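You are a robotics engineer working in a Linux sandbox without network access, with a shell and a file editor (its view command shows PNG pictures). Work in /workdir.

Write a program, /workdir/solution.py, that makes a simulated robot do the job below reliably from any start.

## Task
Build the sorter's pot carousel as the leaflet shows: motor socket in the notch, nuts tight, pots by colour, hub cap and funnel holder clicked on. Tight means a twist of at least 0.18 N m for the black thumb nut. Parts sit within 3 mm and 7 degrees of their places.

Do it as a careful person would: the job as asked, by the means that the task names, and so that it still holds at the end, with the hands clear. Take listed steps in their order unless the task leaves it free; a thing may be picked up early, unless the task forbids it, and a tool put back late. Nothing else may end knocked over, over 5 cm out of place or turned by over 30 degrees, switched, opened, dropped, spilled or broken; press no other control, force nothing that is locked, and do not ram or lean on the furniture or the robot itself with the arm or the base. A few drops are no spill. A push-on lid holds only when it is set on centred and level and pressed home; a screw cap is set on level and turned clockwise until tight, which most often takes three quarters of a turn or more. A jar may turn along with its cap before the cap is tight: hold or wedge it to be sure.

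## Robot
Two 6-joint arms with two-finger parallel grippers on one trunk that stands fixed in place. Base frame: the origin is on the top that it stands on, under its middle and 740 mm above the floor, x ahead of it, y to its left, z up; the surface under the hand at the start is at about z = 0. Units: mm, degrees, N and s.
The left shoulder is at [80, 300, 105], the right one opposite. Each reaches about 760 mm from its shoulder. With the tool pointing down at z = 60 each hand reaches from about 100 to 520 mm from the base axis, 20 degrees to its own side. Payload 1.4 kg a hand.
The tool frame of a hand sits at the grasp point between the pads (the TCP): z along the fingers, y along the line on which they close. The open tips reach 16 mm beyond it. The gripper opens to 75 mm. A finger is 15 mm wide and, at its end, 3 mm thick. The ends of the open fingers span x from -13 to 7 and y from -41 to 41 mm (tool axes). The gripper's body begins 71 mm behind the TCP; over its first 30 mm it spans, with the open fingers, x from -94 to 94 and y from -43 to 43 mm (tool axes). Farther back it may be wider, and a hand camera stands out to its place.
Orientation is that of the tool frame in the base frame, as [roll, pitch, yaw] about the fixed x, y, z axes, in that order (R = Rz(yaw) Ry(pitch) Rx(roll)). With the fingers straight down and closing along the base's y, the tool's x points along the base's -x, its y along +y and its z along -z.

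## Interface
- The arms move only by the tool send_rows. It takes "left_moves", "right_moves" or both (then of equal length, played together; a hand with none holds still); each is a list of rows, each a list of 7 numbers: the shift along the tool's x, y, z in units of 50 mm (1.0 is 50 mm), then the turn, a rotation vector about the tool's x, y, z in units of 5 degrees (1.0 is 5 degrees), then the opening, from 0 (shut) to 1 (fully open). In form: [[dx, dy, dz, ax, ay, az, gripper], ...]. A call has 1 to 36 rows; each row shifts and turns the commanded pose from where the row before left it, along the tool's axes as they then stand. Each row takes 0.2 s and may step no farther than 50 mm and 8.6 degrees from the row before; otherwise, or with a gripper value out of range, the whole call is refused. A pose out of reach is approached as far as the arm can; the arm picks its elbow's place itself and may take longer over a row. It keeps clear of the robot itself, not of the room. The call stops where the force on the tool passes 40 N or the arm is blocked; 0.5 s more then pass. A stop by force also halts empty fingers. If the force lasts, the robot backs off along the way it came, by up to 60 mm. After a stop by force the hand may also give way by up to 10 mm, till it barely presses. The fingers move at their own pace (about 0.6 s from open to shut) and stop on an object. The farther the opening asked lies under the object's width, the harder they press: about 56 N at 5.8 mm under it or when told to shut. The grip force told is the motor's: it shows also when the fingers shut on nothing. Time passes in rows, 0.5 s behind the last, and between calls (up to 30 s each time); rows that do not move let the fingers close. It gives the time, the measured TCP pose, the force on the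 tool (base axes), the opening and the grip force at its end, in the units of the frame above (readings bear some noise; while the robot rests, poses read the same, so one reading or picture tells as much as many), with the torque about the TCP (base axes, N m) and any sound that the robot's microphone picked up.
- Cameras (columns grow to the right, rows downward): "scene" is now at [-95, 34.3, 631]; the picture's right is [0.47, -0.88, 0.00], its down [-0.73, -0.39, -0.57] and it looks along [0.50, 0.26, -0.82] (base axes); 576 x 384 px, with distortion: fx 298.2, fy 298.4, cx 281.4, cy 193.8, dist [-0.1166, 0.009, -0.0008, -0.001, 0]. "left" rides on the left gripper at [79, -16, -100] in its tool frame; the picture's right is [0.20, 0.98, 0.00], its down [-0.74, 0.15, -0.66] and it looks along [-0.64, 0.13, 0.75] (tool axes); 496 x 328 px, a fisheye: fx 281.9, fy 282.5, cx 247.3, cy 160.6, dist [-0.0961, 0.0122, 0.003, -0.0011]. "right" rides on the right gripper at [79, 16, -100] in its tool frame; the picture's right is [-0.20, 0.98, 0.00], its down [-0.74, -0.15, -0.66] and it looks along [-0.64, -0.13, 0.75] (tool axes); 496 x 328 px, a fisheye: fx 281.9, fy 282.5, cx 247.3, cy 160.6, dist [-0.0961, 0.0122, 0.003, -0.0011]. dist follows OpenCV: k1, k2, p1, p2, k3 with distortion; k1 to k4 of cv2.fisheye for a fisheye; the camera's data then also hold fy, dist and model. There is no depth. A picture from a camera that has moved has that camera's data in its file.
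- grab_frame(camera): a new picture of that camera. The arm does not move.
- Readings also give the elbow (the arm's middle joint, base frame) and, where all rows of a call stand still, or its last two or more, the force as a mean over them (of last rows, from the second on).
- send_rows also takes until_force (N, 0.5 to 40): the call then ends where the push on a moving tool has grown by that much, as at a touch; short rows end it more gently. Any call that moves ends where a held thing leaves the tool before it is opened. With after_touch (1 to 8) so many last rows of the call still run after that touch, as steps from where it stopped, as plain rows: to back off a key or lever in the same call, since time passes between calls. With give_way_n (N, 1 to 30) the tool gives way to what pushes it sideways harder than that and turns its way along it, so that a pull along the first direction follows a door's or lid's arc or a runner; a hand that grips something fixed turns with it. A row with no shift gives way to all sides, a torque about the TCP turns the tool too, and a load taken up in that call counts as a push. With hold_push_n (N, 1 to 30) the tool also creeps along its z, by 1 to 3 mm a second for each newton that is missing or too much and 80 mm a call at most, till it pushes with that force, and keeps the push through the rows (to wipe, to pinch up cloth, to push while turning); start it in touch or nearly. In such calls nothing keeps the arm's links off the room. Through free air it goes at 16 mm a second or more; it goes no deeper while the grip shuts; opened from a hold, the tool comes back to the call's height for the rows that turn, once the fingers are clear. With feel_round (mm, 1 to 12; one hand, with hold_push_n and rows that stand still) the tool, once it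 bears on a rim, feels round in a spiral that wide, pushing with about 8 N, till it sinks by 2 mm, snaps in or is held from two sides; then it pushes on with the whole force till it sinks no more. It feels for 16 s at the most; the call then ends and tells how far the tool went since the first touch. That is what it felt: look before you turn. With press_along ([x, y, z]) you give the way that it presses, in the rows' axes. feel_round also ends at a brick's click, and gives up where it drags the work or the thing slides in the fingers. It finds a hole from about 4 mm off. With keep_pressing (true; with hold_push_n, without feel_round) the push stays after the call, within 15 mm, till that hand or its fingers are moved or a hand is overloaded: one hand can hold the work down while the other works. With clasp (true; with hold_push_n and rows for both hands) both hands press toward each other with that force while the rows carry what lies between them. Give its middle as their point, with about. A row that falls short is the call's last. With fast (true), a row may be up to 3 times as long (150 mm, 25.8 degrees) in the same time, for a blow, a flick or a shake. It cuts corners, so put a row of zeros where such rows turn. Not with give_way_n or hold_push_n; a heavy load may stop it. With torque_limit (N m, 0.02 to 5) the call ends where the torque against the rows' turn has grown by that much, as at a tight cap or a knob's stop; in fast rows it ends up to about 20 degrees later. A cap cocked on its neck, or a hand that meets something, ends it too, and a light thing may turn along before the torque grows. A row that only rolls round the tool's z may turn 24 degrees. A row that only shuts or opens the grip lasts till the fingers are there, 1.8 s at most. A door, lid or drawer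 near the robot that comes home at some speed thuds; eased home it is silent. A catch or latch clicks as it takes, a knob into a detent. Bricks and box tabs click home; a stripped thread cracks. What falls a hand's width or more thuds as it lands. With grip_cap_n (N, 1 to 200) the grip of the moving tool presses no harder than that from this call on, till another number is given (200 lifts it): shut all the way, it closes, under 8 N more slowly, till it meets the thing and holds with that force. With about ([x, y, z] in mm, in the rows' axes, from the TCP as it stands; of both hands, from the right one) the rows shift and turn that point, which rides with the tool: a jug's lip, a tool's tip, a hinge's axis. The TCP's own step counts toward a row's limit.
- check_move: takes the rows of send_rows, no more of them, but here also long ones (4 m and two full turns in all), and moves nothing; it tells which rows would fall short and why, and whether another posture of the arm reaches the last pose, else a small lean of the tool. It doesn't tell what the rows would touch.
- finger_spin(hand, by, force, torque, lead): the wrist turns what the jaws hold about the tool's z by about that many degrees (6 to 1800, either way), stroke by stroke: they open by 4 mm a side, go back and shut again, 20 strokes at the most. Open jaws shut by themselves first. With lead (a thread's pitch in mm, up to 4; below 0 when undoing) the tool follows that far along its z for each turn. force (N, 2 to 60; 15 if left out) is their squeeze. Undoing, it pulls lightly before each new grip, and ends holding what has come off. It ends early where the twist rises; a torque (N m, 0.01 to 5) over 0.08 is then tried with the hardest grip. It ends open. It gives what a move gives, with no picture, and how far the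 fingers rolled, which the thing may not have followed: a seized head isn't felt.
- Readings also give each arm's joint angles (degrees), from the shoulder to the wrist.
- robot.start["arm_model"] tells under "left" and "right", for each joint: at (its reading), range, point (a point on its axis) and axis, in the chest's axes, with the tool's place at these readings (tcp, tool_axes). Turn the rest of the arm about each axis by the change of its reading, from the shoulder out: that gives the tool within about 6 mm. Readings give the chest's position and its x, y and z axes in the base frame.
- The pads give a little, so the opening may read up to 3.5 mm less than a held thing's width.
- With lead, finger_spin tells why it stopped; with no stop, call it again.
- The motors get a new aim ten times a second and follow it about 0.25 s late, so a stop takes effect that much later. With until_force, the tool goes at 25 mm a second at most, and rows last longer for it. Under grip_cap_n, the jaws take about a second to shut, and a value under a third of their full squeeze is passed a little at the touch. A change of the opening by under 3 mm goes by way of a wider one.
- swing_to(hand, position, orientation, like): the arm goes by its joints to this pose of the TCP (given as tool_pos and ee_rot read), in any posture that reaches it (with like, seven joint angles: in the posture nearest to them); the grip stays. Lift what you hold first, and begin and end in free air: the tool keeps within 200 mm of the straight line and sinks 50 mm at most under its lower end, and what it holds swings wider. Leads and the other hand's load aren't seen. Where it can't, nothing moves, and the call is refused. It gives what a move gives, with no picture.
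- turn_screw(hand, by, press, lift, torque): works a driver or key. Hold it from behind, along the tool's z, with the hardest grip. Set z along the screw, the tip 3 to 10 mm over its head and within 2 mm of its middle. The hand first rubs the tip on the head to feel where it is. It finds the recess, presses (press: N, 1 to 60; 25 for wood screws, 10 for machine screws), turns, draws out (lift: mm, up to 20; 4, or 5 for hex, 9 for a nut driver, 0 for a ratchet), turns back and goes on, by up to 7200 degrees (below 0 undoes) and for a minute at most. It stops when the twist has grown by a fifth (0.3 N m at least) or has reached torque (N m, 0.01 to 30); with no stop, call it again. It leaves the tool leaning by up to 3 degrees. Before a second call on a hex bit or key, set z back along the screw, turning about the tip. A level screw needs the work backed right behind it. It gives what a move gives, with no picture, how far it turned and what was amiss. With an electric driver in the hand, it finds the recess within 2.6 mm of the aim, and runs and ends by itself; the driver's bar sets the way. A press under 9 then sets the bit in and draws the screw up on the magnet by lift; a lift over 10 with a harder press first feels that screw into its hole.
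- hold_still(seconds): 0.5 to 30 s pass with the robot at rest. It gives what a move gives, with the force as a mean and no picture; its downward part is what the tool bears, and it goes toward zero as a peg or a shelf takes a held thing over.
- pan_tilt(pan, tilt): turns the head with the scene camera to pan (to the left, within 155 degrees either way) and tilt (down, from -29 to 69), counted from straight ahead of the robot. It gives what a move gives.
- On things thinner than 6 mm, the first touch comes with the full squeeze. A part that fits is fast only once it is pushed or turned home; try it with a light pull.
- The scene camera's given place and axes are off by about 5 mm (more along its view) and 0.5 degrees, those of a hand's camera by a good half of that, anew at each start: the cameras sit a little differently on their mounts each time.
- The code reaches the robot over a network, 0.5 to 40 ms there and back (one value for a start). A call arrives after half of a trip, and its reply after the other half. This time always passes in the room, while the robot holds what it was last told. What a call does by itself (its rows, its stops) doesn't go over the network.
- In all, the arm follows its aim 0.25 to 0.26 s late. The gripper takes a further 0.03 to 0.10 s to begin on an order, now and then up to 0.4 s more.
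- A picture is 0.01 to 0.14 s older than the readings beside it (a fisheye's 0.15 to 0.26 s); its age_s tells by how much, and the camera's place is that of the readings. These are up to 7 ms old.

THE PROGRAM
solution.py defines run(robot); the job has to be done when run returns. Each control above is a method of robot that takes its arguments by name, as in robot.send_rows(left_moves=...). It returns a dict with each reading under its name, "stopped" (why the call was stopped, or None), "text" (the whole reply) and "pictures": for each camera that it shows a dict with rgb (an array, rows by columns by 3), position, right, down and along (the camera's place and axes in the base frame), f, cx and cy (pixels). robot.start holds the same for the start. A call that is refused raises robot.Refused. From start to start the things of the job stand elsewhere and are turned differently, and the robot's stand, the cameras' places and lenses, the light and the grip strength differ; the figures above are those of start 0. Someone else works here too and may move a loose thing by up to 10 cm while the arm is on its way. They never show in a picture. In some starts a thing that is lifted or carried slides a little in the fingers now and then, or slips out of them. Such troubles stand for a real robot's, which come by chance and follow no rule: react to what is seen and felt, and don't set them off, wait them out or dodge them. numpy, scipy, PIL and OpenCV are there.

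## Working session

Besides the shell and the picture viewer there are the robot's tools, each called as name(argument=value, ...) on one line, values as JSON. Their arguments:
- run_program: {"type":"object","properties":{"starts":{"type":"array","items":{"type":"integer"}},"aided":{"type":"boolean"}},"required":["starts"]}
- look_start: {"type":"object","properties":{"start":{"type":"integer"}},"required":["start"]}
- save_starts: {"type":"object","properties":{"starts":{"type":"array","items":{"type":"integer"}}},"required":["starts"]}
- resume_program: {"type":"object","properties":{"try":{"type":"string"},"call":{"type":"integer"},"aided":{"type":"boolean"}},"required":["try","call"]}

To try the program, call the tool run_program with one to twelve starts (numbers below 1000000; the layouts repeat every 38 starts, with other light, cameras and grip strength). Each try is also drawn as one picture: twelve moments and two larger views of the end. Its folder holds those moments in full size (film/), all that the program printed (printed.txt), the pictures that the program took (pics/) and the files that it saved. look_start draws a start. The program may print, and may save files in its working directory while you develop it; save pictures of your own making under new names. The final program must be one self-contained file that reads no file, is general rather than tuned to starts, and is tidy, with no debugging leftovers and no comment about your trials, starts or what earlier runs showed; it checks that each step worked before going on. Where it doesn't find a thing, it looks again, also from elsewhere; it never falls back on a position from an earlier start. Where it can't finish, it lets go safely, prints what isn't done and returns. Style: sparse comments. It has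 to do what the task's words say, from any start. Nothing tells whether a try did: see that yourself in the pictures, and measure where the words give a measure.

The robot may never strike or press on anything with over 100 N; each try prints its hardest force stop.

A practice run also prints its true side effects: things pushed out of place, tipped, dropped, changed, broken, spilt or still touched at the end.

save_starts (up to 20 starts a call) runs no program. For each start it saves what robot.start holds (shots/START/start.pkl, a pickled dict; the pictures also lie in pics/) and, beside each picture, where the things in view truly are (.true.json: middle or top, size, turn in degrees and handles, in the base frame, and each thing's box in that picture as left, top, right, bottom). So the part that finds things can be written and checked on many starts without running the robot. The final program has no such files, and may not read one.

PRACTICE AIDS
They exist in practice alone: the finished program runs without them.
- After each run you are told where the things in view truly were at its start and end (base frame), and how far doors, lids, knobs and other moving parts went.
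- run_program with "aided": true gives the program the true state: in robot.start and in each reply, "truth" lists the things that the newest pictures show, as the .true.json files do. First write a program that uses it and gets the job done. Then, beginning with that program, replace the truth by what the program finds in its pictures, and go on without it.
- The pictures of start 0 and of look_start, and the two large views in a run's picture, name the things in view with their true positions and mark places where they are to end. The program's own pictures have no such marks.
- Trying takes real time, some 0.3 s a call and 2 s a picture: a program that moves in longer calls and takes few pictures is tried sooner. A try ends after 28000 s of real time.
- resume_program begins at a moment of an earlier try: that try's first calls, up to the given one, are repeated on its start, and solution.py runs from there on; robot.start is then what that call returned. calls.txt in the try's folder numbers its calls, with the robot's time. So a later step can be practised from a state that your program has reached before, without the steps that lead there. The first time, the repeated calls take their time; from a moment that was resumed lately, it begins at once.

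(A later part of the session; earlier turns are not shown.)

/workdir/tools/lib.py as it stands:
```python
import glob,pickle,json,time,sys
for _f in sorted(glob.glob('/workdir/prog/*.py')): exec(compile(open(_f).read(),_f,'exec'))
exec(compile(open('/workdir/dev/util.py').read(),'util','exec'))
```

run_program(starts=[83,85,87,93,94,96,97,102,105,111,113,80])

```text
start 83: the program ran to its end; ended at 1159 s after 537 calls; force stops 0; side effects: none; picture: runs/029_start83/film.png
truly, at the start (base frame, mm): carousel base middle [312.0, 158.0, 94.0], turned -90.0 degrees; stepper motor middle [144.0, 36.0, 49.0], turned 174.0 degrees; motor plate middle [342.0, -98.0, 15.0], turned -90.0 degrees; turntable middle [388.0, 475.0, 15.0], turned -90.0 degrees; red sorting pot middle [257.0, 365.0, 22.0], turned 3.0 degrees; yellow sorting pot middle [358.0, 333.0, 22.0], turned -90.0 degrees; green sorting pot middle [26.0, 481.0, 18.0], turned 131.0 degrees; blue sorting pot middle [159.0, 332.0, 18.0], turned 53.0 degrees; feed funnel middle [463.0, -152.0, 24.0], turned 58.0 degrees; black thumb nut middle [242.0, -93.0, 11.0], turned 48.0 degrees; black thumb nut middle [327.0, -232.0, 11.0], turned -171.0 degrees; hub cap middle [419.0, 221.0, 8.0], turned -50.0 degrees; funnel holder middle [450.0, -80.0, 14.0], turned -60.0 degrees; teal club t-shirt middle [331.0, -442.0, 39.0], its own corners (two of the hem, then the upper outer ends) [[412.0, -447.0, 6.0], [336.0, -465.0, 5.0], [315.0, -344.0, 5.0], [392.0, -515.0, 7.0]], the middle of its top edge [239.0, -389.0, 6.0], 17% lying open; shirt basket middle [340.0, -432.0, 40.0], turned 180.0 degrees; grey pot tray middle [350.0, 433.0, 5.0], turned -90.0 degrees
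truly, at the end (base frame, mm): carousel base middle [311.0, 158.0, 94.0], turned -90.0 degrees; turntable middle [310.0, 183.0, 98.0], turned -180.0 degrees; red sorting pot middle [311.0, 123.0, 109.0], turned -79.0 degrees; yellow sorting pot middle [370.0, 183.0, 109.0], turned -162.0 degrees; green sorting pot middle [309.0, 242.0, 109.0], turned 75.0 degrees; blue sorting pot middle [252.0, 182.0, 111.0], turned -149.0 degrees; feed funnel middle [311.0, 124.0, 167.0], turned 168.0 degrees; hub cap middle [311.0, 183.0, 117.0], turned -58.0 degrees; funnel holder middle [311.0, 106.0, 180.0], turned -89.0 degrees; teal club t-shirt middle [331.0, -442.0, 39.0], its own corners (two of the hem, then the upper outer ends) [[412.0, -447.0, 6.0], [336.0, -465.0, 5.0], [315.0, -344.0, 5.0], [392.0, -515.0, 7.0]], the middle of its top edge [239.0, -389.0, 6.0], 17% lying open; shirt basket middle [340.0, -432.0, 40.0], turned 180.0 degrees; grey pot tray middle [350.0, 433.0, 5.0], turned -90.0 degrees

start 85: the program ran to its end; ended at 525 s after 230 calls; force stops 0; side effects: none; picture: runs/029_start85/film.png
truly, at the start (base frame, mm): carousel base middle [366.0, 266.0, 94.0], turned -10.0 degrees; stepper motor middle [277.0, 23.0, 53.0], turned -64.0 degrees; motor plate middle [342.0, 2.0, 15.0], turned -90.0 degrees; turntable middle [388.0, 575.0, 15.0], turned -90.0 degrees; red sorting pot middle [255.0, 484.0, 22.0], turned -161.0 degrees; yellow sorting pot middle [358.0, 433.0, 22.0], turned -90.0 degrees; green sorting pot middle [248.0, 631.0, 22.0], turned -90.0 degrees; blue sorting pot middle [198.0, 311.0, 18.0], turned 47.0 degrees; feed funnel middle [517.0, -148.0, 20.0], turned -95.0 degrees; black thumb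 nut middle [201.0, -51.0, 9.0], turned -23.0 degrees; black thumb nut middle [111.0, -187.0, 7.0], turned -55.0 degrees; hub cap middle [421.0, 420.0, 12.0], turned 126.0 degrees; funnel holder middle [429.0, -38.0, 14.0], turned -156.0 degrees; teal club t-shirt middle [331.0, -342.0, 39.0], its own corners (two of the hem, then the upper outer ends) [[412.0, -347.0, 6.0], [336.0, -365.0, 5.0], [315.0, -244.0, 5.0], [392.0, -415.0, 7.0]], the middle of its top edge [239.0, -290.0, 6.0], 17% lying open; shirt basket middle [340.0, -332.0, 40.0], turned 180.0 degrees; carousel leaflet middle [612.0, 279.0, 133.0], turned -89.0 degrees
truly, at the end (base frame, mm): carousel base middle [366.0, 266.0, 94.0], turned -10.0 degrees; stepper motor middle [341.0, 267.0, 70.0], turned -10.0 degrees; motor plate middle [342.0, 271.0, 64.0], turned -10.0 degrees; turntable middle [388.0, 575.0, 15.0], turned -90.0 degrees; red sorting pot middle [255.0, 484.0, 22.0], turned -161.0 degrees; yellow sorting pot middle [358.0, 433.0, 22.0], turned -90.0 degrees; blue sorting pot middle [198.0, 311.0, 18.0], turned 47.0 degrees; feed funnel middle [517.0, -148.0, 20.0], turned -95.0 degrees; black thumb nut middle [201.0, -51.0, 9.0], turned -23.0 degrees; black thumb nut middle [391.0, 261.0, 74.0], turned -83.0 degrees; hub cap middle [421.0, 420.0, 12.0], turned 126.0 degrees; funnel holder middle [429.0, -38.0, 14.0], turned -156.0 degrees; teal club t-shirt middle [331.0, -342.0, 39.0], its own corners (two of the hem, then the upper outer ends) [[412.0, -347.0, 6.0], [336.0, -365.0, 5.0], [315.0, -244.0, 5.0], [392.0, -415.0, 7.0]], the middle of its top edge [239.0, -290.0, 6.0], 17% lying open; shirt basket middle [340.0, -332.0, 40.0], turned -180.0 degrees; grey pot tray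 middle [350.0, 533.0, 5.0], turned -90.0 degrees; yellow plug middle [155.0, 732.0, 7.0], turned 180.0 degrees

start 87: the program ran to its end; ended at 1591 s after 752 calls; force stops 3, the hardest at 47 N; side effects: none; picture: runs/029_start87/film.png
truly, at the start (base frame, mm): carousel base middle [359.0, 251.0, 94.0], turned 2.0 degrees; stepper motor middle [118.0, 134.0, 49.0], turned -95.0 degrees; motor plate middle [342.0, 2.0, 15.0], turned -90.0 degrees; turntable middle [388.0, 575.0, 15.0], turned -90.0 degrees; red sorting pot middle [248.0, 548.0, 22.0], turned -90.0 degrees; yellow sorting pot middle [374.0, 429.0, 22.0], turned -72.0 degrees; green sorting pot middle [151.0, 541.0, 18.0], turned 6.0 degrees; blue sorting pot middle [96.0, 443.0, 18.0], turned -7.0 degrees; feed funnel middle [371.0, -123.0, 23.0], turned -70.0 degrees; black thumb nut middle [269.0, -56.0, 11.0], turned -66.0 degrees; black thumb nut middle [98.0, 49.0, 7.0], turned -27.0 degrees; hub cap middle [442.0, 433.0, 12.0], turned -90.0 degrees; funnel holder middle [435.0, -3.0, 14.0], turned -90.0 degrees; teal club t-shirt middle [331.0, -342.0, 39.0], its own corners (two of the hem, then the upper outer ends) [[412.0, -347.0, 6.0], [336.0, -365.0, 5.0], [315.0, -244.0, 5.0], [392.0, -415.0, 7.0]], the middle of its top edge [239.0, -290.0, 6.0], 17% lying open; shirt basket middle [340.0, -332.0, 40.0], turned 180.0 degrees; yellow plug middle [155.0, 732.0, 7.0], turned 180.0 degrees
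truly, at the end (base frame, mm): carousel base middle [357.0, 251.0, 94.0], turned 1.0 degrees; turntable middle [332.0, 250.0, 98.0], turned -84.0 degrees; red sorting pot middle [391.0, 257.0, 109.0], turned -121.0 degrees; yellow sorting pot middle [327.0, 309.0, 109.0], turned -65.0 degrees; green sorting pot middle [273.0, 245.0, 109.0], turned -57.0 degrees; blue sorting pot middle [339.0, 192.0, 109.0], turned -37.0 degrees; feed funnel middle [391.0, 253.0, 167.0], turned 100.0 degrees; hub cap middle [332.0, 250.0, 117.0], turned -110.0 degrees; funnel holder middle [409.0, 253.0, 180.0], turned 0.0 degrees; teal club t-shirt middle [331.0, -342.0, 39.0], its own corners (two of the hem, then the upper outer ends) [[412.0, -347.0, 6.0], [336.0, -365.0, 5.0], [315.0, -244.0, 5.0], [392.0, -415.0, 7.0]], the middle of its top edge [239.0, -290.0, 6.0], 17% lying open; shirt basket middle [340.0, -332.0, 40.0], turned 180.0 degrees; grey pot tray middle [354.0, 541.0, 5.0], turned -91.0 degrees; yellow plug middle [155.0, 732.0, 7.0], turned 180.0 degrees

start 93: the program ran to its end; ended at 1135 s after 526 calls; force stops 0; side effects: none; picture: runs/029_start93/film.png
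truly, at the start (base frame, mm): carousel base middle [285.0, 152.0, 94.0], turned -83.0 degrees; stepper motor middle [265.0, -69.0, 53.0], turned 71.0 degrees; motor plate middle [342.0, -98.0, 15.0], turned -90.0 degrees; turntable middle [388.0, 475.0, 15.0], turned -90.0 degrees; red sorting pot middle [248.0, 448.0, 22.0], turned -90.0 degrees; yellow sorting pot middle [365.0, 343.0, 22.0], turned 110.0 degrees; green sorting pot middle [142.0, 472.0, 18.0], turned -134.0 degrees; blue sorting pot middle [235.0, 384.0, 22.0], turned -100.0 degrees; feed funnel middle [395.0, -233.0, 28.0], turned 27.0 degrees; black thumb nut middle [222.0, -170.0, 12.0], turned 94.0 degrees; black thumb nut middle [130.0, -91.0, 7.0], turned 173.0 degrees; hub cap middle [479.0, 255.0, 8.0], turned 101.0 degrees; funnel holder middle [437.0, -137.0, 14.0], turned 67.0 degrees; teal club t-shirt middle [331.0, -442.0, 39.0], its own corners (two of the hem, then the upper outer ends) [[412.0, -447.0, 6.0], [336.0, -465.0, 5.0], [315.0, -344.0, 5.0], [392.0, -515.0, 7.0]], the middle of its top edge [239.0, -389.0, 6.0], 17% lying open; shirt basket middle [340.0, -432.0, 40.0], turned 180.0 degrees; grey pot tray middle [350.0, 433.0, 5.0], turned -90.0 degrees
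truly, at the end (base frame, mm): carousel base middle [283.0, 154.0, 94.0], turned -83.0 degrees; turntable middle [280.0, 178.0, 98.0], turned -173.0 degrees; red sorting pot middle [287.0, 119.0, 109.0], turned 168.0 degrees; yellow sorting pot middle [339.0, 185.0, 109.0], turned 62.0 degrees; green sorting pot middle [273.0, 237.0, 109.0], turned -167.0 degrees; blue sorting pot middle [221.0, 172.0, 109.0], turned 173.0 degrees; feed funnel middle [288.0, 120.0, 167.0], turned 92.0 degrees; hub cap middle [280.0, 179.0, 117.0], turned 168.0 degrees; funnel holder middle [290.0, 102.0, 180.0], turned -83.0 degrees; teal club t-shirt middle [331.0, -442.0, 39.0], its own corners (two of the hem, then the upper outer ends) [[412.0, -447.0, 6.0], [336.0, -465.0, 5.0], [315.0, -344.0, 5.0], [392.0, -515.0, 7.0]], the middle of its top edge [239.0, -389.0, 6.0], 17% lying open; shirt basket middle [340.0, -432.0, 40.0], turned 180.0 degrees; grey pot tray middle [350.0, 433.0, 5.0], turned -90.0 degrees

start 94: the program ran to its end; ended at 1186 s after 546 calls; force stops 0; side effects: none; picture: runs/029_start94/film.png
truly, at the start (base frame, mm): carousel base middle [191.0, -36.0, 94.0], turned 166.0 degrees; stepper motor middle [259.0, -241.0, 53.0], turned -90.0 degrees; motor plate middle [342.0, -298.0, 15.0], turned -90.0 degrees; turntable middle [388.0, 275.0, 15.0], turned -90.0 degrees; red sorting pot middle [110.0, 167.0, 18.0], turned -91.0 degrees; yellow sorting pot middle [338.0, 113.0, 22.0], turned 149.0 degrees; green sorting pot middle [243.0, 274.0, 22.0], turned -115.0 degrees; blue sorting pot middle [262.0, 129.0, 22.0], turned -149.0 degrees; feed funnel middle [428.0, -372.0, 27.0], turned -124.0 degrees; black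 thumb nut middle [273.0, -323.0, 11.0], turned 16.0 degrees; black thumb nut middle [313.0, -467.0, 12.0], turned 39.0 degrees; hub cap middle [450.0, 25.0, 8.0], turned 142.0 degrees; funnel holder middle [560.0, -341.0, 10.0], turned 180.0 degrees; white motor tray middle [350.0, -333.0, 20.0], turned -90.0 degrees; grey pot tray middle [350.0, 233.0, 5.0], turned -90.0 degrees; green plug middle [260.0, 432.0, 7.0], turned 180.0 degrees
truly, at the end (base frame, mm): carousel base middle [190.0, -36.0, 94.0], turned 165.0 degrees; turntable middle [214.0, -42.0, 98.0], turned -105.0 degrees; red sorting pot middle [158.0, -27.0, 109.0], turned -93.0 degrees; yellow sorting pot middle [200.0, -100.0, 109.0], turned 113.0 degrees; green sorting pot middle [272.0, -57.0, 109.0], turned 179.0 degrees; blue sorting pot middle [229.0, 14.0, 109.0], turned 176.0 degrees; feed funnel middle [157.0, -29.0, 168.0], turned 112.0 degrees; hub cap middle [214.0, -42.0, 117.0], turned 179.0 degrees; funnel holder middle [139.0, -24.0, 180.0], turned 163.0 degrees; blue plug middle [207.0, 434.0, 7.0], turned -180.0 degrees; green plug middle [260.0, 432.0, 7.0], turned 180.0 degrees; yellow plug middle [155.0, 432.0, 7.0], turned 180.0 degrees; white motor tray middle [351.0, -341.0, 20.0], turned -89.0 degrees; teal club t-shirt middle [331.0, -642.0, 39.0], its own corners (two of the hem, then the upper outer ends) [[412.0, -647.0, 6.0], [336.0, -665.0, 5.0], [315.0, -544.0, 5.0], [392.0, -715.0, 7.0]], the middle of its top edge [239.0, -589.0, 6.0], 17% lying open; shirt basket middle [340.0, -632.0, 40.0], turned 180.0 degrees; grey pot tray middle [350.0, 233.0, 5.0], turned -90.0 degrees

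start 96: the program ran to its end; ended at 1345 s after 617 calls; force stops 0; side effects: none; picture: runs/029_start96/film.png
truly, at the start (base frame, mm): carousel base middle [364.0, -84.0, 94.0], turned -6.0 degrees; stepper motor middle [282.0, -256.0, 53.0], turned -179.0 degrees; motor plate middle [342.0, -298.0, 15.0], turned -90.0 degrees; turntable middle [388.0, 275.0, 15.0], turned -90.0 degrees; red sorting pot middle [153.0, 201.0, 18.0], turned -101.0 degrees; yellow sorting pot middle [380.0, 112.0, 22.0], turned -146.0 degrees; green sorting pot middle [61.0, 158.0, 18.0], turned 69.0 degrees; blue sorting pot middle [300.0, 44.0, 18.0], turned 6.0 degrees; feed funnel middle [435.0, -360.0, 27.0], turned -63.0 degrees; black thumb nut middle [235.0, -321.0, 11.0], turned -6.0 degrees; black thumb nut middle [265.0, -466.0, 12.0], turned -26.0 degrees; hub cap middle [415.0, 26.0, 8.0], turned -5.0 degrees; funnel holder middle [527.0, -336.0, 10.0], turned 65.0 degrees; white motor tray middle [350.0, -333.0, 20.0], turned -90.0 degrees; grey pot tray middle [350.0, 233.0, 5.0], turned -90.0 degrees; green plug middle [260.0, 432.0, 7.0], turned 180.0 degrees
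truly, at the end (base frame, mm): carousel base middle [362.0, -84.0, 94.0], turned -6.0 degrees; turntable middle [337.0, -82.0, 98.0], turned -96.0 degrees; red sorting pot middle [397.0, -89.0, 109.0], turned -118.0 degrees; yellow sorting pot middle [344.0, -23.0, 109.0], turned -173.0 degrees; green sorting pot middle [279.0, -75.0, 109.0], turned 80.0 degrees; blue sorting pot middle [331.0, -141.0, 109.0], turned -23.0 degrees; feed funnel middle [397.0, -89.0, 168.0], turned 4.0 degrees; hub cap middle [337.0, -82.0, 117.0], turned 16.0 degrees; funnel holder middle [414.0, -91.0, 180.0], turned -4.0 degrees; green plug middle [260.0, 432.0, 7.0], turned 180.0 degrees; white motor tray middle [350.0, -333.0, 20.0], turned -90.0 degrees; teal club t-shirt middle [331.0, -642.0, 39.0], its own corners (two of the hem, then the upper outer ends) [[412.0, -647.0, 6.0], [336.0, -665.0, 5.0], [315.0, -544.0, 5.0], [392.0, -715.0, 7.0]], the middle of its top edge [239.0, -589.0, 6.0], 17% lying open; shirt basket middle [340.0, -632.0, 40.0], turned 180.0 degrees; grey pot tray middle [350.0, 233.0, 5.0], turned -90.0 degrees

start 97: the program ran to its end; ended at 1387 s after 641 calls; force stops 0; side effects: none; picture: runs/029_start97/film.png
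truly, at the start (base frame, mm): carousel base middle [280.0, 178.0, 94.0], turned 179.0 degrees; stepper motor middle [196.0, 57.0, 49.0], turned -176.0 degrees; motor plate middle [342.0, -98.0, 15.0], turned -90.0 degrees; turntable middle [388.0, 475.0, 15.0], turned -90.0 degrees; red sorting pot middle [256.0, 463.0, 22.0], turned 34.0 degrees; yellow sorting pot middle [317.0, 321.0, 22.0], turned -12.0 degrees; green sorting pot middle [248.0, 531.0, 22.0], turned -90.0 degrees; blue sorting pot middle [235.0, 328.0, 22.0], turned -15.0 degrees; feed funnel middle [438.0, -221.0, 31.0], turned -90.0 degrees; black thumb nut middle [166.0, -157.0, 7.0], turned -9.0 degrees; black thumb nut middle [298.0, -195.0, 11.0], turned 129.0 degrees; hub cap middle [449.0, 206.0, 8.0], turned -54.0 degrees; funnel holder middle [436.0, -108.0, 14.0], turned 39.0 degrees; teal club t-shirt middle [331.0, -442.0, 39.0], its own corners (two of the hem, then the upper outer ends) [[412.0, -447.0, 6.0], [336.0, -465.0, 5.0], [315.0, -344.0, 5.0], [392.0, -515.0, 7.0]], the middle of its top edge [239.0, -389.0, 6.0], 17% lying open; shirt basket middle [340.0, -432.0, 40.0], turned 180.0 degrees; grey pot tray middle [350.0, 433.0, 5.0], turned -90.0 degrees
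truly, at the end (base frame, mm): carousel base middle [279.0, 177.0, 94.0], turned 179.0 degrees; turntable middle [304.0, 176.0, 98.0], turned 180.0 degrees; red sorting pot middle [245.0, 177.0, 109.0], turned -20.0 degrees; yellow sorting pot middle [304.0, 118.0, 109.0], turned -78.0 degrees; green sorting pot middle [363.0, 175.0, 109.0], turned -152.0 degrees; blue sorting pot middle [304.0, 236.0, 109.0], turned -35.0 degrees; feed funnel middle [244.0, 177.0, 168.0], turned -63.0 degrees; hub cap middle [303.0, 177.0, 117.0], turned 18.0 degrees; funnel holder middle [226.0, 178.0, 180.0], turned 180.0 degrees; teal club t-shirt middle [331.0, -442.0, 39.0], its own corners (two of the hem, then the upper outer ends) [[412.0, -447.0, 6.0], [336.0, -465.0, 5.0], [315.0, -344.0, 5.0], [392.0, -515.0, 7.0]], the middle of its top edge [239.0, -389.0, 6.0], 17% lying open; shirt basket middle [340.0, -432.0, 40.0], turned 180.0 degrees; grey pot tray middle [350.0, 433.0, 5.0], turned -90.0 degrees

start 102: the program ran to its end; ended at 1613 s after 752 calls; force stops 0; side effects: none; picture: runs/029_start102/film.png
truly, at the start (base frame, mm): carousel base middle [341.0, 95.0, 94.0], turned 0.0 degrees; stepper motor middle [181.0, -103.0, 49.0], turned 111.0 degrees; motor plate middle [350.0, -154.0, 15.0], turned -90.0 degrees; turntable middle [388.0, 375.0, 15.0], turned -90.0 degrees; red sorting pot middle [245.0, 298.0, 22.0], turned -40.0 degrees; yellow sorting pot middle [358.0, 233.0, 22.0], turned -90.0 degrees; green sorting pot middle [253.0, 404.0, 22.0], turned 139.0 degrees; blue sorting pot middle [252.0, 224.0, 22.0], turned 6.0 degrees; feed funnel middle [493.0, -355.0, 19.0], turned -145.0 degrees; black thumb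 nut middle [147.0, -195.0, 7.0], turned 109.0 degrees; black thumb nut middle [243.0, -295.0, 11.0], turned 92.0 degrees; hub cap middle [406.0, 230.0, 12.0], turned 90.0 degrees; funnel holder middle [436.0, -176.0, 14.0], turned -25.0 degrees; grey pot tray middle [350.0, 333.0, 5.0], turned -90.0 degrees; white motor tray middle [358.0, -189.0, 20.0], turned -90.0 degrees; shirt basket middle [340.0, -532.0, 40.0], turned 180.0 degrees
truly, at the end (base frame, mm): carousel base middle [339.0, 95.0, 94.0], turned 1.0 degrees; turntable middle [314.0, 96.0, 98.0], turned -180.0 degrees; red sorting pot middle [374.0, 96.0, 111.0], turned -54.0 degrees; yellow sorting pot middle [314.0, 154.0, 109.0], turned -168.0 degrees; green sorting pot middle [256.0, 96.0, 109.0], turned 77.0 degrees; blue sorting pot middle [314.0, 38.0, 109.0], turned -120.0 degrees; feed funnel middle [373.0, 98.0, 168.0], turned -151.0 degrees; hub cap middle [314.0, 96.0, 117.0], turned 56.0 degrees; funnel holder middle [391.0, 97.0, 180.0], turned -1.0 degrees; teal club t-shirt middle [331.0, -542.0, 39.0], its own corners (two of the hem, then the upper outer ends) [[412.0, -547.0, 6.0], [336.0, -565.0, 5.0], [315.0, -444.0, 5.0], [392.0, -615.0, 7.0]], the middle of its top edge [239.0, -489.0, 6.0], 17% lying open; shirt basket middle [340.0, -532.0, 40.0], turned 180.0 degrees; yellow plug middle [155.0, 532.0, 7.0], turned 180.0 degrees; grey pot tray middle [350.0, 333.0, 5.0], turned -90.0 degrees; white motor tray middle [358.0, -189.0, 20.0], turned -90.0 degrees

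start 105: the program ran to its end; ended at 1244 s after 555 calls; force stops 0; side effects: none; picture: runs/029_start105/film.png
truly, at the start (base frame, mm): carousel base middle [285.0, 132.0, 94.0], turned 160.0 degrees; stepper motor middle [131.0, -102.0, 49.0], turned -168.0 degrees; motor plate middle [342.0, -98.0, 15.0], turned -90.0 degrees; turntable middle [388.0, 475.0, 15.0], turned -90.0 degrees; red sorting pot middle [89.0, 447.0, 18.0], turned 134.0 degrees; yellow sorting pot middle [358.0, 333.0, 22.0], turned -90.0 degrees; green sorting pot middle [245.0, 515.0, 22.0], turned 20.0 degrees; blue sorting pot middle [161.0, 343.0, 18.0], turned 95.0 degrees; feed funnel middle [513.0, -223.0, 19.0], turned 65.0 degrees; black thumb nut middle [291.0, -100.0, 11.0], turned -70.0 degrees; black thumb nut middle [180.0, -166.0, 7.0], turned -111.0 degrees; hub cap middle [370.0, 267.0, 8.0], turned 64.0 degrees; funnel holder middle [435.0, -104.0, 14.0], turned -90.0 degrees; teal club t-shirt middle [331.0, -442.0, 39.0], its own corners (two of the hem, then the upper outer ends) [[412.0, -447.0, 6.0], [336.0, -465.0, 5.0], [315.0, -344.0, 5.0], [392.0, -515.0, 7.0]], the middle of its top edge [239.0, -389.0, 6.0], 17% lying open; shirt basket middle [340.0, -432.0, 40.0], turned 180.0 degrees; grey pot tray middle [350.0, 433.0, 5.0], turned -90.0 degrees
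truly, at the end (base frame, mm): carousel base middle [284.0, 132.0, 94.0], turned 159.0 degrees; turntable middle [307.0, 123.0, 98.0], turned -112.0 degrees; red sorting pot middle [253.0, 145.0, 109.0], turned 115.0 degrees; yellow sorting pot middle [286.0, 68.0, 111.0], turned -145.0 degrees; green sorting pot middle [363.0, 101.0, 109.0], turned -45.0 degrees; blue sorting pot middle [330.0, 179.0, 109.0], turned 76.0 degrees; feed funnel middle [252.0, 143.0, 168.0], turned 153.0 degrees; hub cap middle [307.0, 123.0, 117.0], turned -64.0 degrees; funnel holder middle [235.0, 150.0, 181.0], turned 158.0 degrees; teal club t-shirt middle [331.0, -442.0, 39.0], its own corners (two of the hem, then the upper outer ends) [[412.0, -447.0, 6.0], [336.0, -465.0, 5.0], [315.0, -344.0, 5.0], [392.0, -515.0, 7.0]], the middle of its top edge [239.0, -389.0, 6.0], 17% lying open; shirt basket middle [340.0, -432.0, 40.0], turned 180.0 degrees; grey pot tray middle [350.0, 433.0, 5.0], turned -90.0 degrees; white motor tray middle [350.0, -133.0, 20.0], turned -90.0 degrees

start 111: the program ran to its end; ended at 1302 s after 607 calls; force stops 0; side effects: none; picture: runs/029_start111/film.png
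truly, at the start (base frame, mm): carousel base middle [230.0, 57.0, 94.0], turned -148.0 degrees; stepper motor middle [144.0, -155.0, 49.0], turned 126.0 degrees; motor plate middle [342.0, -198.0, 15.0], turned -90.0 degrees; turntable middle [358.0, 376.0, 15.0], turned -89.0 degrees; red sorting pot middle [140.0, 225.0, 18.0], turned -78.0 degrees; yellow sorting pot middle [405.0, 212.0, 22.0], turned 1.0 degrees; green sorting pot middle [188.0, 344.0, 18.0], turned -114.0 degrees; blue sorting pot middle [254.0, 244.0, 22.0], turned 24.0 degrees; feed funnel middle [550.0, -249.0, 23.0], turned -143.0 degrees; black thumb nut middle [258.0, -238.0, 11.0], turned -90.0 degrees; black thumb nut middle [289.0, -295.0, 11.0], turned -37.0 degrees; hub cap middle [478.0, 173.0, 8.0], turned 157.0 degrees; funnel holder middle [435.0, -204.0, 14.0], turned -90.0 degrees; grey pot tray middle [350.0, 333.0, 5.0], turned -90.0 degrees; white motor tray middle [350.0, -233.0, 20.0], turned -90.0 degrees; shirt basket middle [340.0, -532.0, 40.0], turned 180.0 degrees
truly, at the end (base frame, mm): carousel base middle [229.0, 58.0, 94.0], turned -147.0 degrees; turntable middle [250.0, 72.0, 98.0], turned -147.0 degrees; red sorting pot middle [200.0, 41.0, 109.0], turned -66.0 degrees; yellow sorting pot middle [282.0, 22.0, 109.0], turned -35.0 degrees; green sorting pot middle [300.0, 104.0, 109.0], turned 154.0 degrees; blue sorting pot middle [219.0, 122.0, 109.0], turned 4.0 degrees; feed funnel middle [200.0, 40.0, 168.0], turned -72.0 degrees; hub cap middle [250.0, 72.0, 117.0], turned -159.0 degrees; funnel holder middle [185.0, 30.0, 180.0], turned -146.0 degrees; blue plug middle [207.0, 534.0, 7.0], turned -180.0 degrees; green plug middle [260.0, 532.0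, 7.0], turned 180.0 degrees; teal club t-shirt middle [331.0, -542.0, 39.0], its own corners (two of the hem, then the upper outer ends) [[412.0, -547.0, 6.0], [336.0, -565.0, 5.0], [315.0, -444.0, 5.0], [392.0, -615.0, 7.0]], the middle of its top edge [239.0, -489.0, 6.0], 17% lying open; yellow plug middle [155.0, 532.0, 7.0], turned 180.0 degrees; shirt basket middle [340.0, -532.0, 40.0], turned 180.0 degrees; grey pot tray middle [350.0, 333.0, 5.0], turned -90.0 degrees; white motor tray middle [350.0, -233.0, 20.0], turned -90.0 degrees

start 113: the program ran to its end; ended at 369 s after 139 calls; force stops 0; side effects: none; picture: runs/029_start113/film.png
truly, at the start (base frame, mm): carousel base middle [259.0, 175.0, 94.0], turned -171.0 degrees; stepper motor middle [223.0, 33.0, 49.0], turned 90.0 degrees; motor plate middle [342.0, -98.0, 15.0], turned -90.0 degrees; turntable middle [388.0, 475.0, 15.0], turned -90.0 degrees; red sorting pot middle [183.0, 452.0, 18.0], turned -126.0 degrees; yellow sorting pot middle [358.0, 333.0, 22.0], turned -90.0 degrees; green sorting pot middle [90.0, 471.0, 18.0], turned -131.0 degrees; blue sorting pot middle [188.0, 351.0, 18.0], turned 143.0 degrees; feed funnel middle [393.0, -237.0, 27.0], turned 175.0 degrees; black thumb nut middle [175.0, -116.0, 7.0], turned -80.0 degrees; black thumb nut middle [332.0, -214.0, 11.0], turned 51.0 degrees; hub cap middle [423.0, 313.0, 12.0], turned -40.0 degrees; funnel holder middle [435.0, -104.0, 14.0], turned -90.0 degrees; teal club t-shirt middle [331.0, -442.0, 39.0], its own corners (two of the hem, then the upper outer ends) [[412.0, -447.0, 6.0], [336.0, -465.0, 5.0], [315.0, -344.0, 5.0], [392.0, -515.0, 7.0]], the middle of its top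 edge [239.0, -389.0, 6.0], 17% lying open; shirt basket middle [340.0, -432.0, 40.0], turned 180.0 degrees; grey pot tray middle [350.0, 433.0, 5.0], turned -90.0 degrees
truly, at the end (base frame, mm): carousel base middle [259.0, 175.0, 94.0], turned -171.0 degrees; stepper motor middle [284.0, 182.0, 70.0], turned -171.0 degrees; motor plate middle [342.0, -98.0, 15.0], turned -90.0 degrees; turntable middle [388.0, 475.0, 15.0], turned -90.0 degrees; red sorting pot middle [183.0, 452.0, 18.0], turned -126.0 degrees; yellow sorting pot middle [358.0, 333.0, 22.0], turned -90.0 degrees; blue sorting pot middle [188.0, 351.0, 18.0], turned 143.0 degrees; feed funnel middle [393.0, -237.0, 27.0], turned 175.0 degrees; black thumb nut middle [175.0, -116.0, 7.0], turned -80.0 degrees; black thumb nut middle [332.0, -214.0, 11.0], turned 51.0 degrees; hub cap middle [423.0, 313.0, 12.0], turned -40.0 degrees; funnel holder middle [435.0, -104.0, 14.0], turned -90.0 degrees; teal club t-shirt middle [331.0, -442.0, 39.0], its own corners (two of the hem, then the upper outer ends) [[412.0, -447.0, 6.0], [336.0, -465.0, 5.0], [315.0, -344.0, 5.0], [392.0, -515.0, 7.0]], the middle of its top edge [239.0, -389.0, 6.0], 17% lying open; shirt basket middle [340.0, -432.0, 40.0], turned 180.0 degrees; grey pot tray middle [350.0, 433.0, 5.0], turned -90.0 degrees; white motor tray middle [350.0, -133.0, 20.0], turned -90.0 degrees

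start 80: the program ran to its end; ended at 1622 s after 739 calls; force stops 0; side effects: none; picture: runs/029_start80/film.png
truly, at the start (base frame, mm): carousel base middle [282.0, 251.0, 94.0], turned -25.0 degrees; stepper motor middle [136.0, 71.0, 49.0], turned -12.0 degrees; motor plate middle [342.0, 2.0, 15.0], turned -90.0 degrees; turntable middle [388.0, 575.0, 15.0], turned -90.0 degrees; red sorting pot middle [183.0, 452.0, 18.0], turned -79.0 degrees; yellow sorting pot middle [358.0, 433.0, 22.0], turned -90.0 degrees; green sorting pot middle [237.0, 582.0, 22.0], turned 85.0 degrees; blue sorting pot middle [281.0, 412.0, 22.0], turned -161.0 degrees; feed funnel middle [438.0, -121.0, 31.0], turned -90.0 degrees; black thumb nut middle [92.0, -12.0, 7.0], turned 93.0 degrees; black thumb nut middle [299.0, -122.0, 11.0], turned 147.0 degrees; hub cap middle [431.0, 403.0, 12.0], turned 151.0 degrees; funnel holder middle [434.0, -25.0, 14.0], turned 58.0 degrees; teal club t-shirt middle [331.0, -342.0, 39.0], its own corners (two of the hem, then the upper outer ends) [[412.0, -347.0, 6.0], [336.0, -365.0, 5.0], [315.0, -244.0, 5.0], [392.0, -415.0, 7.0]], the middle of its top edge [239.0, -290.0, 6.0], 17% lying open; shirt basket middle [340.0, -332.0, 40.0], turned 180.0 degrees; blue plug middle [207.0, 734.0, 7.0], turned -180.0 degrees
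truly, at the end (base frame, mm): carousel base middle [272.0, 257.0, 94.0], turned -26.0 degrees; stepper motor middle [248.0, 264.0, 70.0], turned -26.0 degrees; motor plate middle [249.0, 268.0, 64.0], turned -26.0 degrees; turntable middle [388.0, 575.0, 15.0], turned -90.0 degrees; red sorting pot middle [183.0, 452.0, 18.0], turned -79.0 degrees; yellow sorting pot middle [358.0, 433.0, 22.0], turned -90.0 degrees; blue sorting pot middle [281.0, 412.0, 22.0], turned -161.0 degrees; feed funnel middle [438.0, -121.0, 31.0], turned -90.0 degrees; black thumb nut middle [168.0, 147.0, 7.0], turned -52.0 degrees; black thumb nut middle [295.0, 246.0, 74.0], turned -37.0 degrees; hub cap middle [431.0, 403.0, 12.0], turned 151.0 degrees; funnel holder middle [434.0, -25.0, 14.0], turned 58.0 degrees; teal club t-shirt middle [331.0, -342.0, 39.0], its own corners (two of the hem, then the upper outer ends) [[412.0, -347.0, 6.0], [336.0, -365.0, 5.0], [315.0, -244.0, 5.0], [392.0, -415.0, 7.0]], the middle of its top edge [239.0, -290.0, 6.0], 17% lying open; grey pot tray middle [350.0, 533.0, 5.0], turned -90.0 degrees; shirt basket middle [340.0, -332.0, 40.0], turned 180.0 degrees
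```

```bash
cd /workdir; tools/sum 29
```

```text
== 029_start102
   moto@20/32s plat@51/126s firs@101/224s seco@254/556s (R) 
   [330] TROUBLE the second nut does not go on its stud
   turn@477/1046s cap@505/1098s blue@533/1149s gree@554/1189s yell@587/1257s redp@612/1306s hold@635/1350s (R+) funn@696/1470s (R+) end@751/1608s cpu167 real2400 
   The carousel is built.
  
== 029_start105
   moto@20/32s plat@52/128s (R+) firs@102/243s seco@225/534s turn@331/781s cap@356/825s blue@382/874s gree@403/914s yell@424/951s redp@446/996s hold@472/1050s (R+) funn@522/1160s (R) end@553/1233s cpu154 real1889 
   The carousel is built.
  
== 029_start111
   moto@20/32s plat@62/175s firs@107/260s (R) seco@231/530s (R) 
   [307] TROUBLE the second nut does not go on its stud
   turn@407/913s cap@432/956s blue@460/1008s gree@481/1049s yell@502/1091s redp@527/1138s hold@548/1177s (R) funn@578/1238s (R) end@605/1293s cpu153 real2005 
   The carousel is built.
  
== 029_start113
   moto@20/32s 
   [55] TROUBLE the motor does not sit in its place
   [60] TROUBLE the motor is not where it was
   [71] TROUBLE the motor is not where it was
   [94] TROUBLE the motor is not where it was
   [116] TROUBLE the motor is not where it was
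   [138] TROUBLE the motor is not where it was
   Stopped: the motor could not be mounted (the motor is not where it was).
   Not done: motor, plate, first nut, second nut, turntable, cap, blue pot, green pot, yellow pot, red pot, holder, funnel.
  
== 029_start80
   moto@20/32s plat@54/132s firs@96/213s 
   [172] TROUBLE the first nut does not go on its stud
   seco@310/726s 
   TEXT 317 send_rows left hand out of reach, approached as far as the arm can: row 4 (row 4: the arm would meet the robot's body; short by 5.0
   [317] TROUBLE the left arm was stopped
   TEXT 325 send_rows left hand out of reach, approached as far as the arm can: row 2 (row 2: the arm would meet the robot's body; short by 7.0
   [325] TROUBLE the left arm was stopped
   [405] TROUBLE the second nut does not go on its stud
   [485] TROUBLE the second nut does not go on its stud
   [566] TROUBLE the second nut does not go on its stud
   [650] TROUBLE the second nut does not go on its stud
   [730] TROUBLE the second nut does not go on its stud
   Stopped: the second nut could not be mounted (the second nut does not go on its stud).
   Not done: second nut, turntable, cap, blue pot, green pot, yellow pot, red pot, holder, funnel.
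  
== 029_start83
   moto@20/32s plat@53/122s firs@86/187s seco@205/457s (R+) turn@318/728s cap@348/782s blue@373/828s gree@395/872s yell@419/921s redp@439/958s hold@461/1003s funn@507/1088s end@536/1154s cpu133 real1795 
   The carousel is built.
  
== 029_start85
   moto@20/32s plat@48/127s firs@78/183s 
   TEXT 83 send_rows left hand out of reach, approached as far as the arm can: row 3 (row 3: the arm would meet the robot's body; short by 5.0 
   [83] TROUBLE the left arm was stopped
   TEXT 92 send_rows left hand out of reach, approached as far as the arm can: row 2 (row 2: the arm would meet the robot's body; short by 5.0 
   [92] TROUBLE the left arm was stopped
   (R+) seco@225/507s 
   [225] TROUBLE no grasp brings the second nut to its place
   [225] TROUBLE no grasp brings the second nut to its place
   [229] TROUBLE no grasp brings the second nut to its place
   [229] TROUBLE no grasp brings the second nut to its place
   [229] TROUBLE no grasp brings the second nut to its place
   Stopped: the second nut could not be mounted (no grasp brings the second nut to its place).
   Not done: second nut, turntable, cap, blue pot, green pot, yellow pot, red pot, holder, funnel.
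  
== 029_start87
   moto@20/31s plat@51/126s firs@84/189s seco@206/451s turn@290/629s cap@319/681s blue@353/746s gree@375/791s yell@399/842s redp@419/876s hold@464/968s 
   [543] TROUBLE the holder does not go in
   [569] TROUBLE the fingers do not get round the holder
   [587] TROUBLE the fingers do not get round the holder
   TEXT 600 send_rows stopped in row 5 (left hand): the force on the tool passed its limit at 47 N (the readings are from after the stop); the 
   [600] TROUBLE the left arm was stopped
   (L+) 
   [621] TROUBLE the fingers do not get round the holder
   TEXT 632 send_rows stopped in row 9 (left hand): the force on the tool passed its limit at 44 N (the readings are from after the stop); the 
   [632] TROUBLE the left arm was stopped
   TEXT 642 send_rows stopped in row 3 (left hand): the force on the tool passed its limit at 40 N (the readings are from after the stop); the 
   [642] TROUBLE the left arm was stopped
   (L+) funn@719/1512s end@751/1588s cpu154 real2498 
   The carousel is built.
  
== 029_start93
   moto@20/31s plat@56/154s firs@89/219s seco@217/497s turn@304/704s cap@332/754s blue@358/803s gree@377/839s yell@404/890s redp@426/929s hold@448/973s (R+) funn@493/1060s (R) (R) end@524/1125s cpu133 real1816 
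   The carousel is built.
  
== 029_start94
   moto@20/33s (R) plat@46/112s (R) firs@88/198s (R) seco@202/449s (R) turn@294/667s cap@321/721s blue@347/768s gree@369/808s yell@395/855s redp@430/923s hold@455/975s (R) funn@490/1047s (R+) 
   [509] TROUBLE the funnel is not where it was
   end@545/1179s cpu163 real1899 
   The carousel is built.
  
== 029_start96
   moto@20/34s (R) plat@44/107s (R) firs@80/175s (R) seco@208/474s (R) (R) turn@300/704s cap@359/827s blue@385/875s (R) gree@412/935s (R) 
   TEXT 415 send_rows right hand out of reach, approached as far as the arm can: row 1 (row 1: the arm would meet the robot's body; short by 8.
   [415] TROUBLE the right arm was stopped
   yell@438/990s redp@472/1057s (R) 
   [478] TROUBLE the red pot is not where it was
   (R) 
   TEXT 487 send_rows right hand out of reach, approached as far as the arm can: row 3 (row 3: the arm would meet the other arm; short by 8.0 m
   [487] TROUBLE the right arm was stopped
   (R) hold@514/1134s (R) funn@588/1282s (R) end@616/1340s cpu133 real2084 
   The carousel is built.
  
== 029_start97
   moto@20/31s plat@50/130s (R+) firs@109/262s (R+) seco@255/591s 
   [325] TROUBLE the second nut does not go on its stud
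   turn@433/972s cap@461/1024s blue@488/1071s gree@512/1118s yell@535/1167s redp@556/1207s hold@576/1248s (R) funn@610/1319s (R) end@639/1378s cpu156 real2104 
   The carousel is built.
  
```

```bash
cd /workdir && cp -r prog /tmp/prog_029; sed -n 1,75p runs/029_start113/log.txt | cut -c1-170; cat tools/replay.py
```

```text
  find basket scene [ 348. -438.   40.] yaw -0 tilt 0
  find leaflet scene [581. 147. 147.] yaw -1 tilt 27
  find base scene [260. 175.  93.] yaw -171 tilt 0
  find plate scene [ 350. -101.    4.] yaw 90 tilt 0
  find white tray scene [ 350. -134.   20.] yaw 0 tilt 0
  find grey tray scene [352. 435.   4.] yaw 0 tilt 0
  find basket scene [ 342. -437.   40.] yaw 0 tilt 0
  find leaflet scene [583. 146. 141.] yaw -1 tilt 27
  find plate scene [344. -99.  15.] yaw 90 tilt 0
  find turntable scene [390. 477.  15.] yaw -0 tilt 0
  find base scene [260. 174.  93.] yaw -171 tilt 0
  find holder scene [ 437. -105.   12.] yaw -90 tilt 0
  find funnel scene [ 394. -239.   27.] yaw -2 tilt 5
  find blue pot scene [188. 351.  19.] yaw 1 tilt 3
  find green pot scene [ 90. 471.  18.] yaw 1 tilt 0
  find yellow pot scene [360. 334.  21.] yaw 7 tilt 0
  find red pot scene False
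  find cap scene [425. 314.   9.] yaw -0 tilt 3
  find motor scene [225.  32.  49.] yaw 90 tilt 1
  find first nut scene [ 335. -216.   11.] yaw -1 tilt 0
  find second nut scene [ 176. -118.    7.] yaw -2 tilt 0
CK 20 motor  t=32 cpu=60 real=329
  look 23 r base 0.84, MOTOR 0.75, second 0.98
  find motor right [225.  32.  50.] yaw 90 tilt 0
[23] votes [ 3.98  0.    0.   -4.  ] [1. 0. 0. 1.]
[23] leg motor left False
  look 27 l base 0.98, MOTOR 0.75, second 0.98
  look 29 l base 0.93, MOTOR 0.73, plate 0.90, second 0.90
  look 32 l base 0.79, MOTOR 0.67, plate 0.69
[32] round 1.52
  look 34 l base 0.82, MOTOR 0.68, plate 0.86
[34] round 1.42
[35] gripped 20.2 20.5
  look 37 l base 0.94, MOTOR 0.66, plate 0.97, second 0.98
  look 40 l BASE 0.91, MOTOR 0.72, bluepo 0.62, yellow 0.87
  settle miss [-2.3  1.  -0.3] [-0.1 -0.1  0.2  0.4 -0.1 -0.1]
  look 42 l BASE 0.74, MOTOR 0.71, bluepo 0.69, yellow 0.87
  look 47 l BASE 0.72, MOTOR 0.57, bluepo 0.67, yellow 0.83
[47] gate 13.4 [0 0] [ 5.11 -0.24  6.06 -1.19 -1.14 -0.12]
[49] press 5.0 [-2.23 -0.24  1.54] None
  look 53 l BASE 0.70, MOTOR 0.79, bluepo 0.64, yellow 0.81
[53] released 0.79 [ 3.72  0.1   1.28 -0.43  0.31 -0.3 ]
  look 55 l BASE 0.80, MOTOR 0.79, bluepo 0.62
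[55] released 0.79 [ 3.17 -0.02  2.31 -0.22  0.55 -0.17]
[55] TROUBLE the motor does not sit in its place
[55] leg motor left False
  look 57 l base 0.84, MOTOR 0.68, yellow 0.91
  find motor left [294. 177.  48.] yaw -170 tilt 0
  look 60 r base 0.79, MOTOR 0.00
  find motor right False
[60] TROUBLE the motor is not where it was
  look 62 r base 0.77
  find motor right False
  find motor scene [302. 188.  49.] yaw -168 tilt 0
  look 71 l MOTOR 0.00, turnta 0.98, yellow 0.95, cap 0.72
  find motor left False
[71] TROUBLE the motor is not where it was
  look 73 l yellow 0.92, cap 0.78
  find motor left False
  find motor scene False
  find motor scene False
  find motor scene False
  find motor scene False
  find motor scene False
  find motor scene False
  look 90 l base 0.73, yellow 0.94
  find motor left [307. 164.  48.] yaw 170 tilt 0
  look 92 l base 0.76, MOTOR 0.00, yellow 0.91, cap 0.70
  find motor left [314. 321.  52.] yaw 140 tilt 0
[92] votes [0. 0. 0. 0.] [1.   0.99 0.   0.  ]
  look 94 l base 0.85, MOTOR 0.00, yellow 0.86, bluepo 0.70, cap 0.94
  find motor left False
[94] TROUBLE the motor is not where it was
  look 96 l yellow 0.86, bluepo 0.74, cap 1.00
  find motor left False
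exec(open('/workdir/tools/lib.py').read())
src=open('/workdir/dev/hooks.py').read();exec(src[src.index('def dump'):src.index('def checkpoint')])
def folder(run): return glob.glob(f'/workdir/runs/{run[0]:03d}_start{run[1]}' if isinstance(run,tuple) else f'/workdir/runs/{run:03d}_*')[0]
def load(run,n):
    d=pickle.load(open(f'{folder(run)}/v{n}.pkl','rb'));w=undump(World(),d['state'])
    return w,w.view(d['camera'],d['data']),d
def diag(w,v,p,stray=np.zeros(6),sc=4):
    T,B=w.between(w.camera(v),p);R=np.kron(np.eye(2),p.T[:3,:3])
    others=w.scene(v,[p])
    f=v.refine(p.kind.shape,T,B@w.P@B.T+R.T@np.diag(np.square(stray))@R+.02*np.eye(6),others)
    if f is None: print(p.name,'not in view');return np.zeros((9,9,3),np.uint8)
    P,al,pa=v.outline(p.kind.shape,f.T,others);uv,n,J=v.traces(f.T,P,al);d,s,keyed=v.match(uv,n,pa,.8)
    hit=ramp(np.abs(d),1.8,.8)*ramp(s,.08,.3)
    print(p.name,f'score {f.score:.2f} surprise {f.surprise:.1f} n {f.count}',untwist(inv(T)@f.T),{PAINTS[a]+'/'+PAINTS[b]:(int(m.sum()),round(float(hit[m].mean()),2)) for a,b in {tuple(sorted(x)) for x in pa} for m in [(np.sort(pa,1)==(a,b)).all(1)]})
    lo=np.maximum(uv.min(0)-12,0).astype(int);hi=(uv.max(0)+12).astype(int);sc=min(sc*2,max(2,int(800/max(hi-lo))))
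    im=cv2.resize(bright(v.rgb)[lo[1]:hi[1],lo[0]:hi[0]],None,fx=sc,fy=sc,interpolation=cv2.INTER_CUBIC)
    for u,h in zip(uv,hit): cv2.circle(im,tuple((((u-lo+.5)*sc-.5)*16).astype(int)),20,(0,int(255*h),int(255*(1-h))),-1,cv2.LINE_AA,4)
    return im
if __name__=='__main__' and len(sys.argv)>3:
    ims=[]
    for n in sys.argv[2].split(','):
        w,v,d=load(int(sys.argv[1]),int(n))
        ims+=[diag(w,v,w.parts[k],eval(sys.argv[4]) if len(sys.argv)>4 else np.zeros(6)) for k in sys.argv[3].split(',')]
    sheet(ims,'view/a.png',1700)
def ck(run,n): return undump(World(),pickle.load(open(f'{folder(run)}/ck{n}.pkl','rb')))
def views(run,ns,name='view/a.png',sc=.62):
    sheet([cv2.resize(cv2.imread(f'{folder(run)}/o{n:03d}.jpg'),None,fx=sc,fy=sc,interpolation=cv2.INTER_AREA) for n in ns],name)
def strip(items,name='view/a.png',sc=.47):
    import re
    ims=[]
    for r,ns in items:
        have=sorted(int(re.findall(r'o(\d+)\.jpg',f)[-1]) for f in glob.glob(folder(r)+'/o*.jpg'))
        for n in ns:
            n=min(have,key=lambda k:abs(k-n));i=cv2.resize(cv2.imread(f'{folder(r)}/o{n:03d}.jpg'),None,fx=sc,fy=sc,interpolation=cv2.INTER_AREA)
            cv2.putText(i,f'{r[1]}:{n}',(3,i.shape[0]-6),0,.6,(0,0,0),4);cv2.putText(i,f'{r[1]}:{n}',(3,i.shape[0]-6),0,.6,(0,255,255),1);ims.append(i)
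    sheet(ims,name)
```

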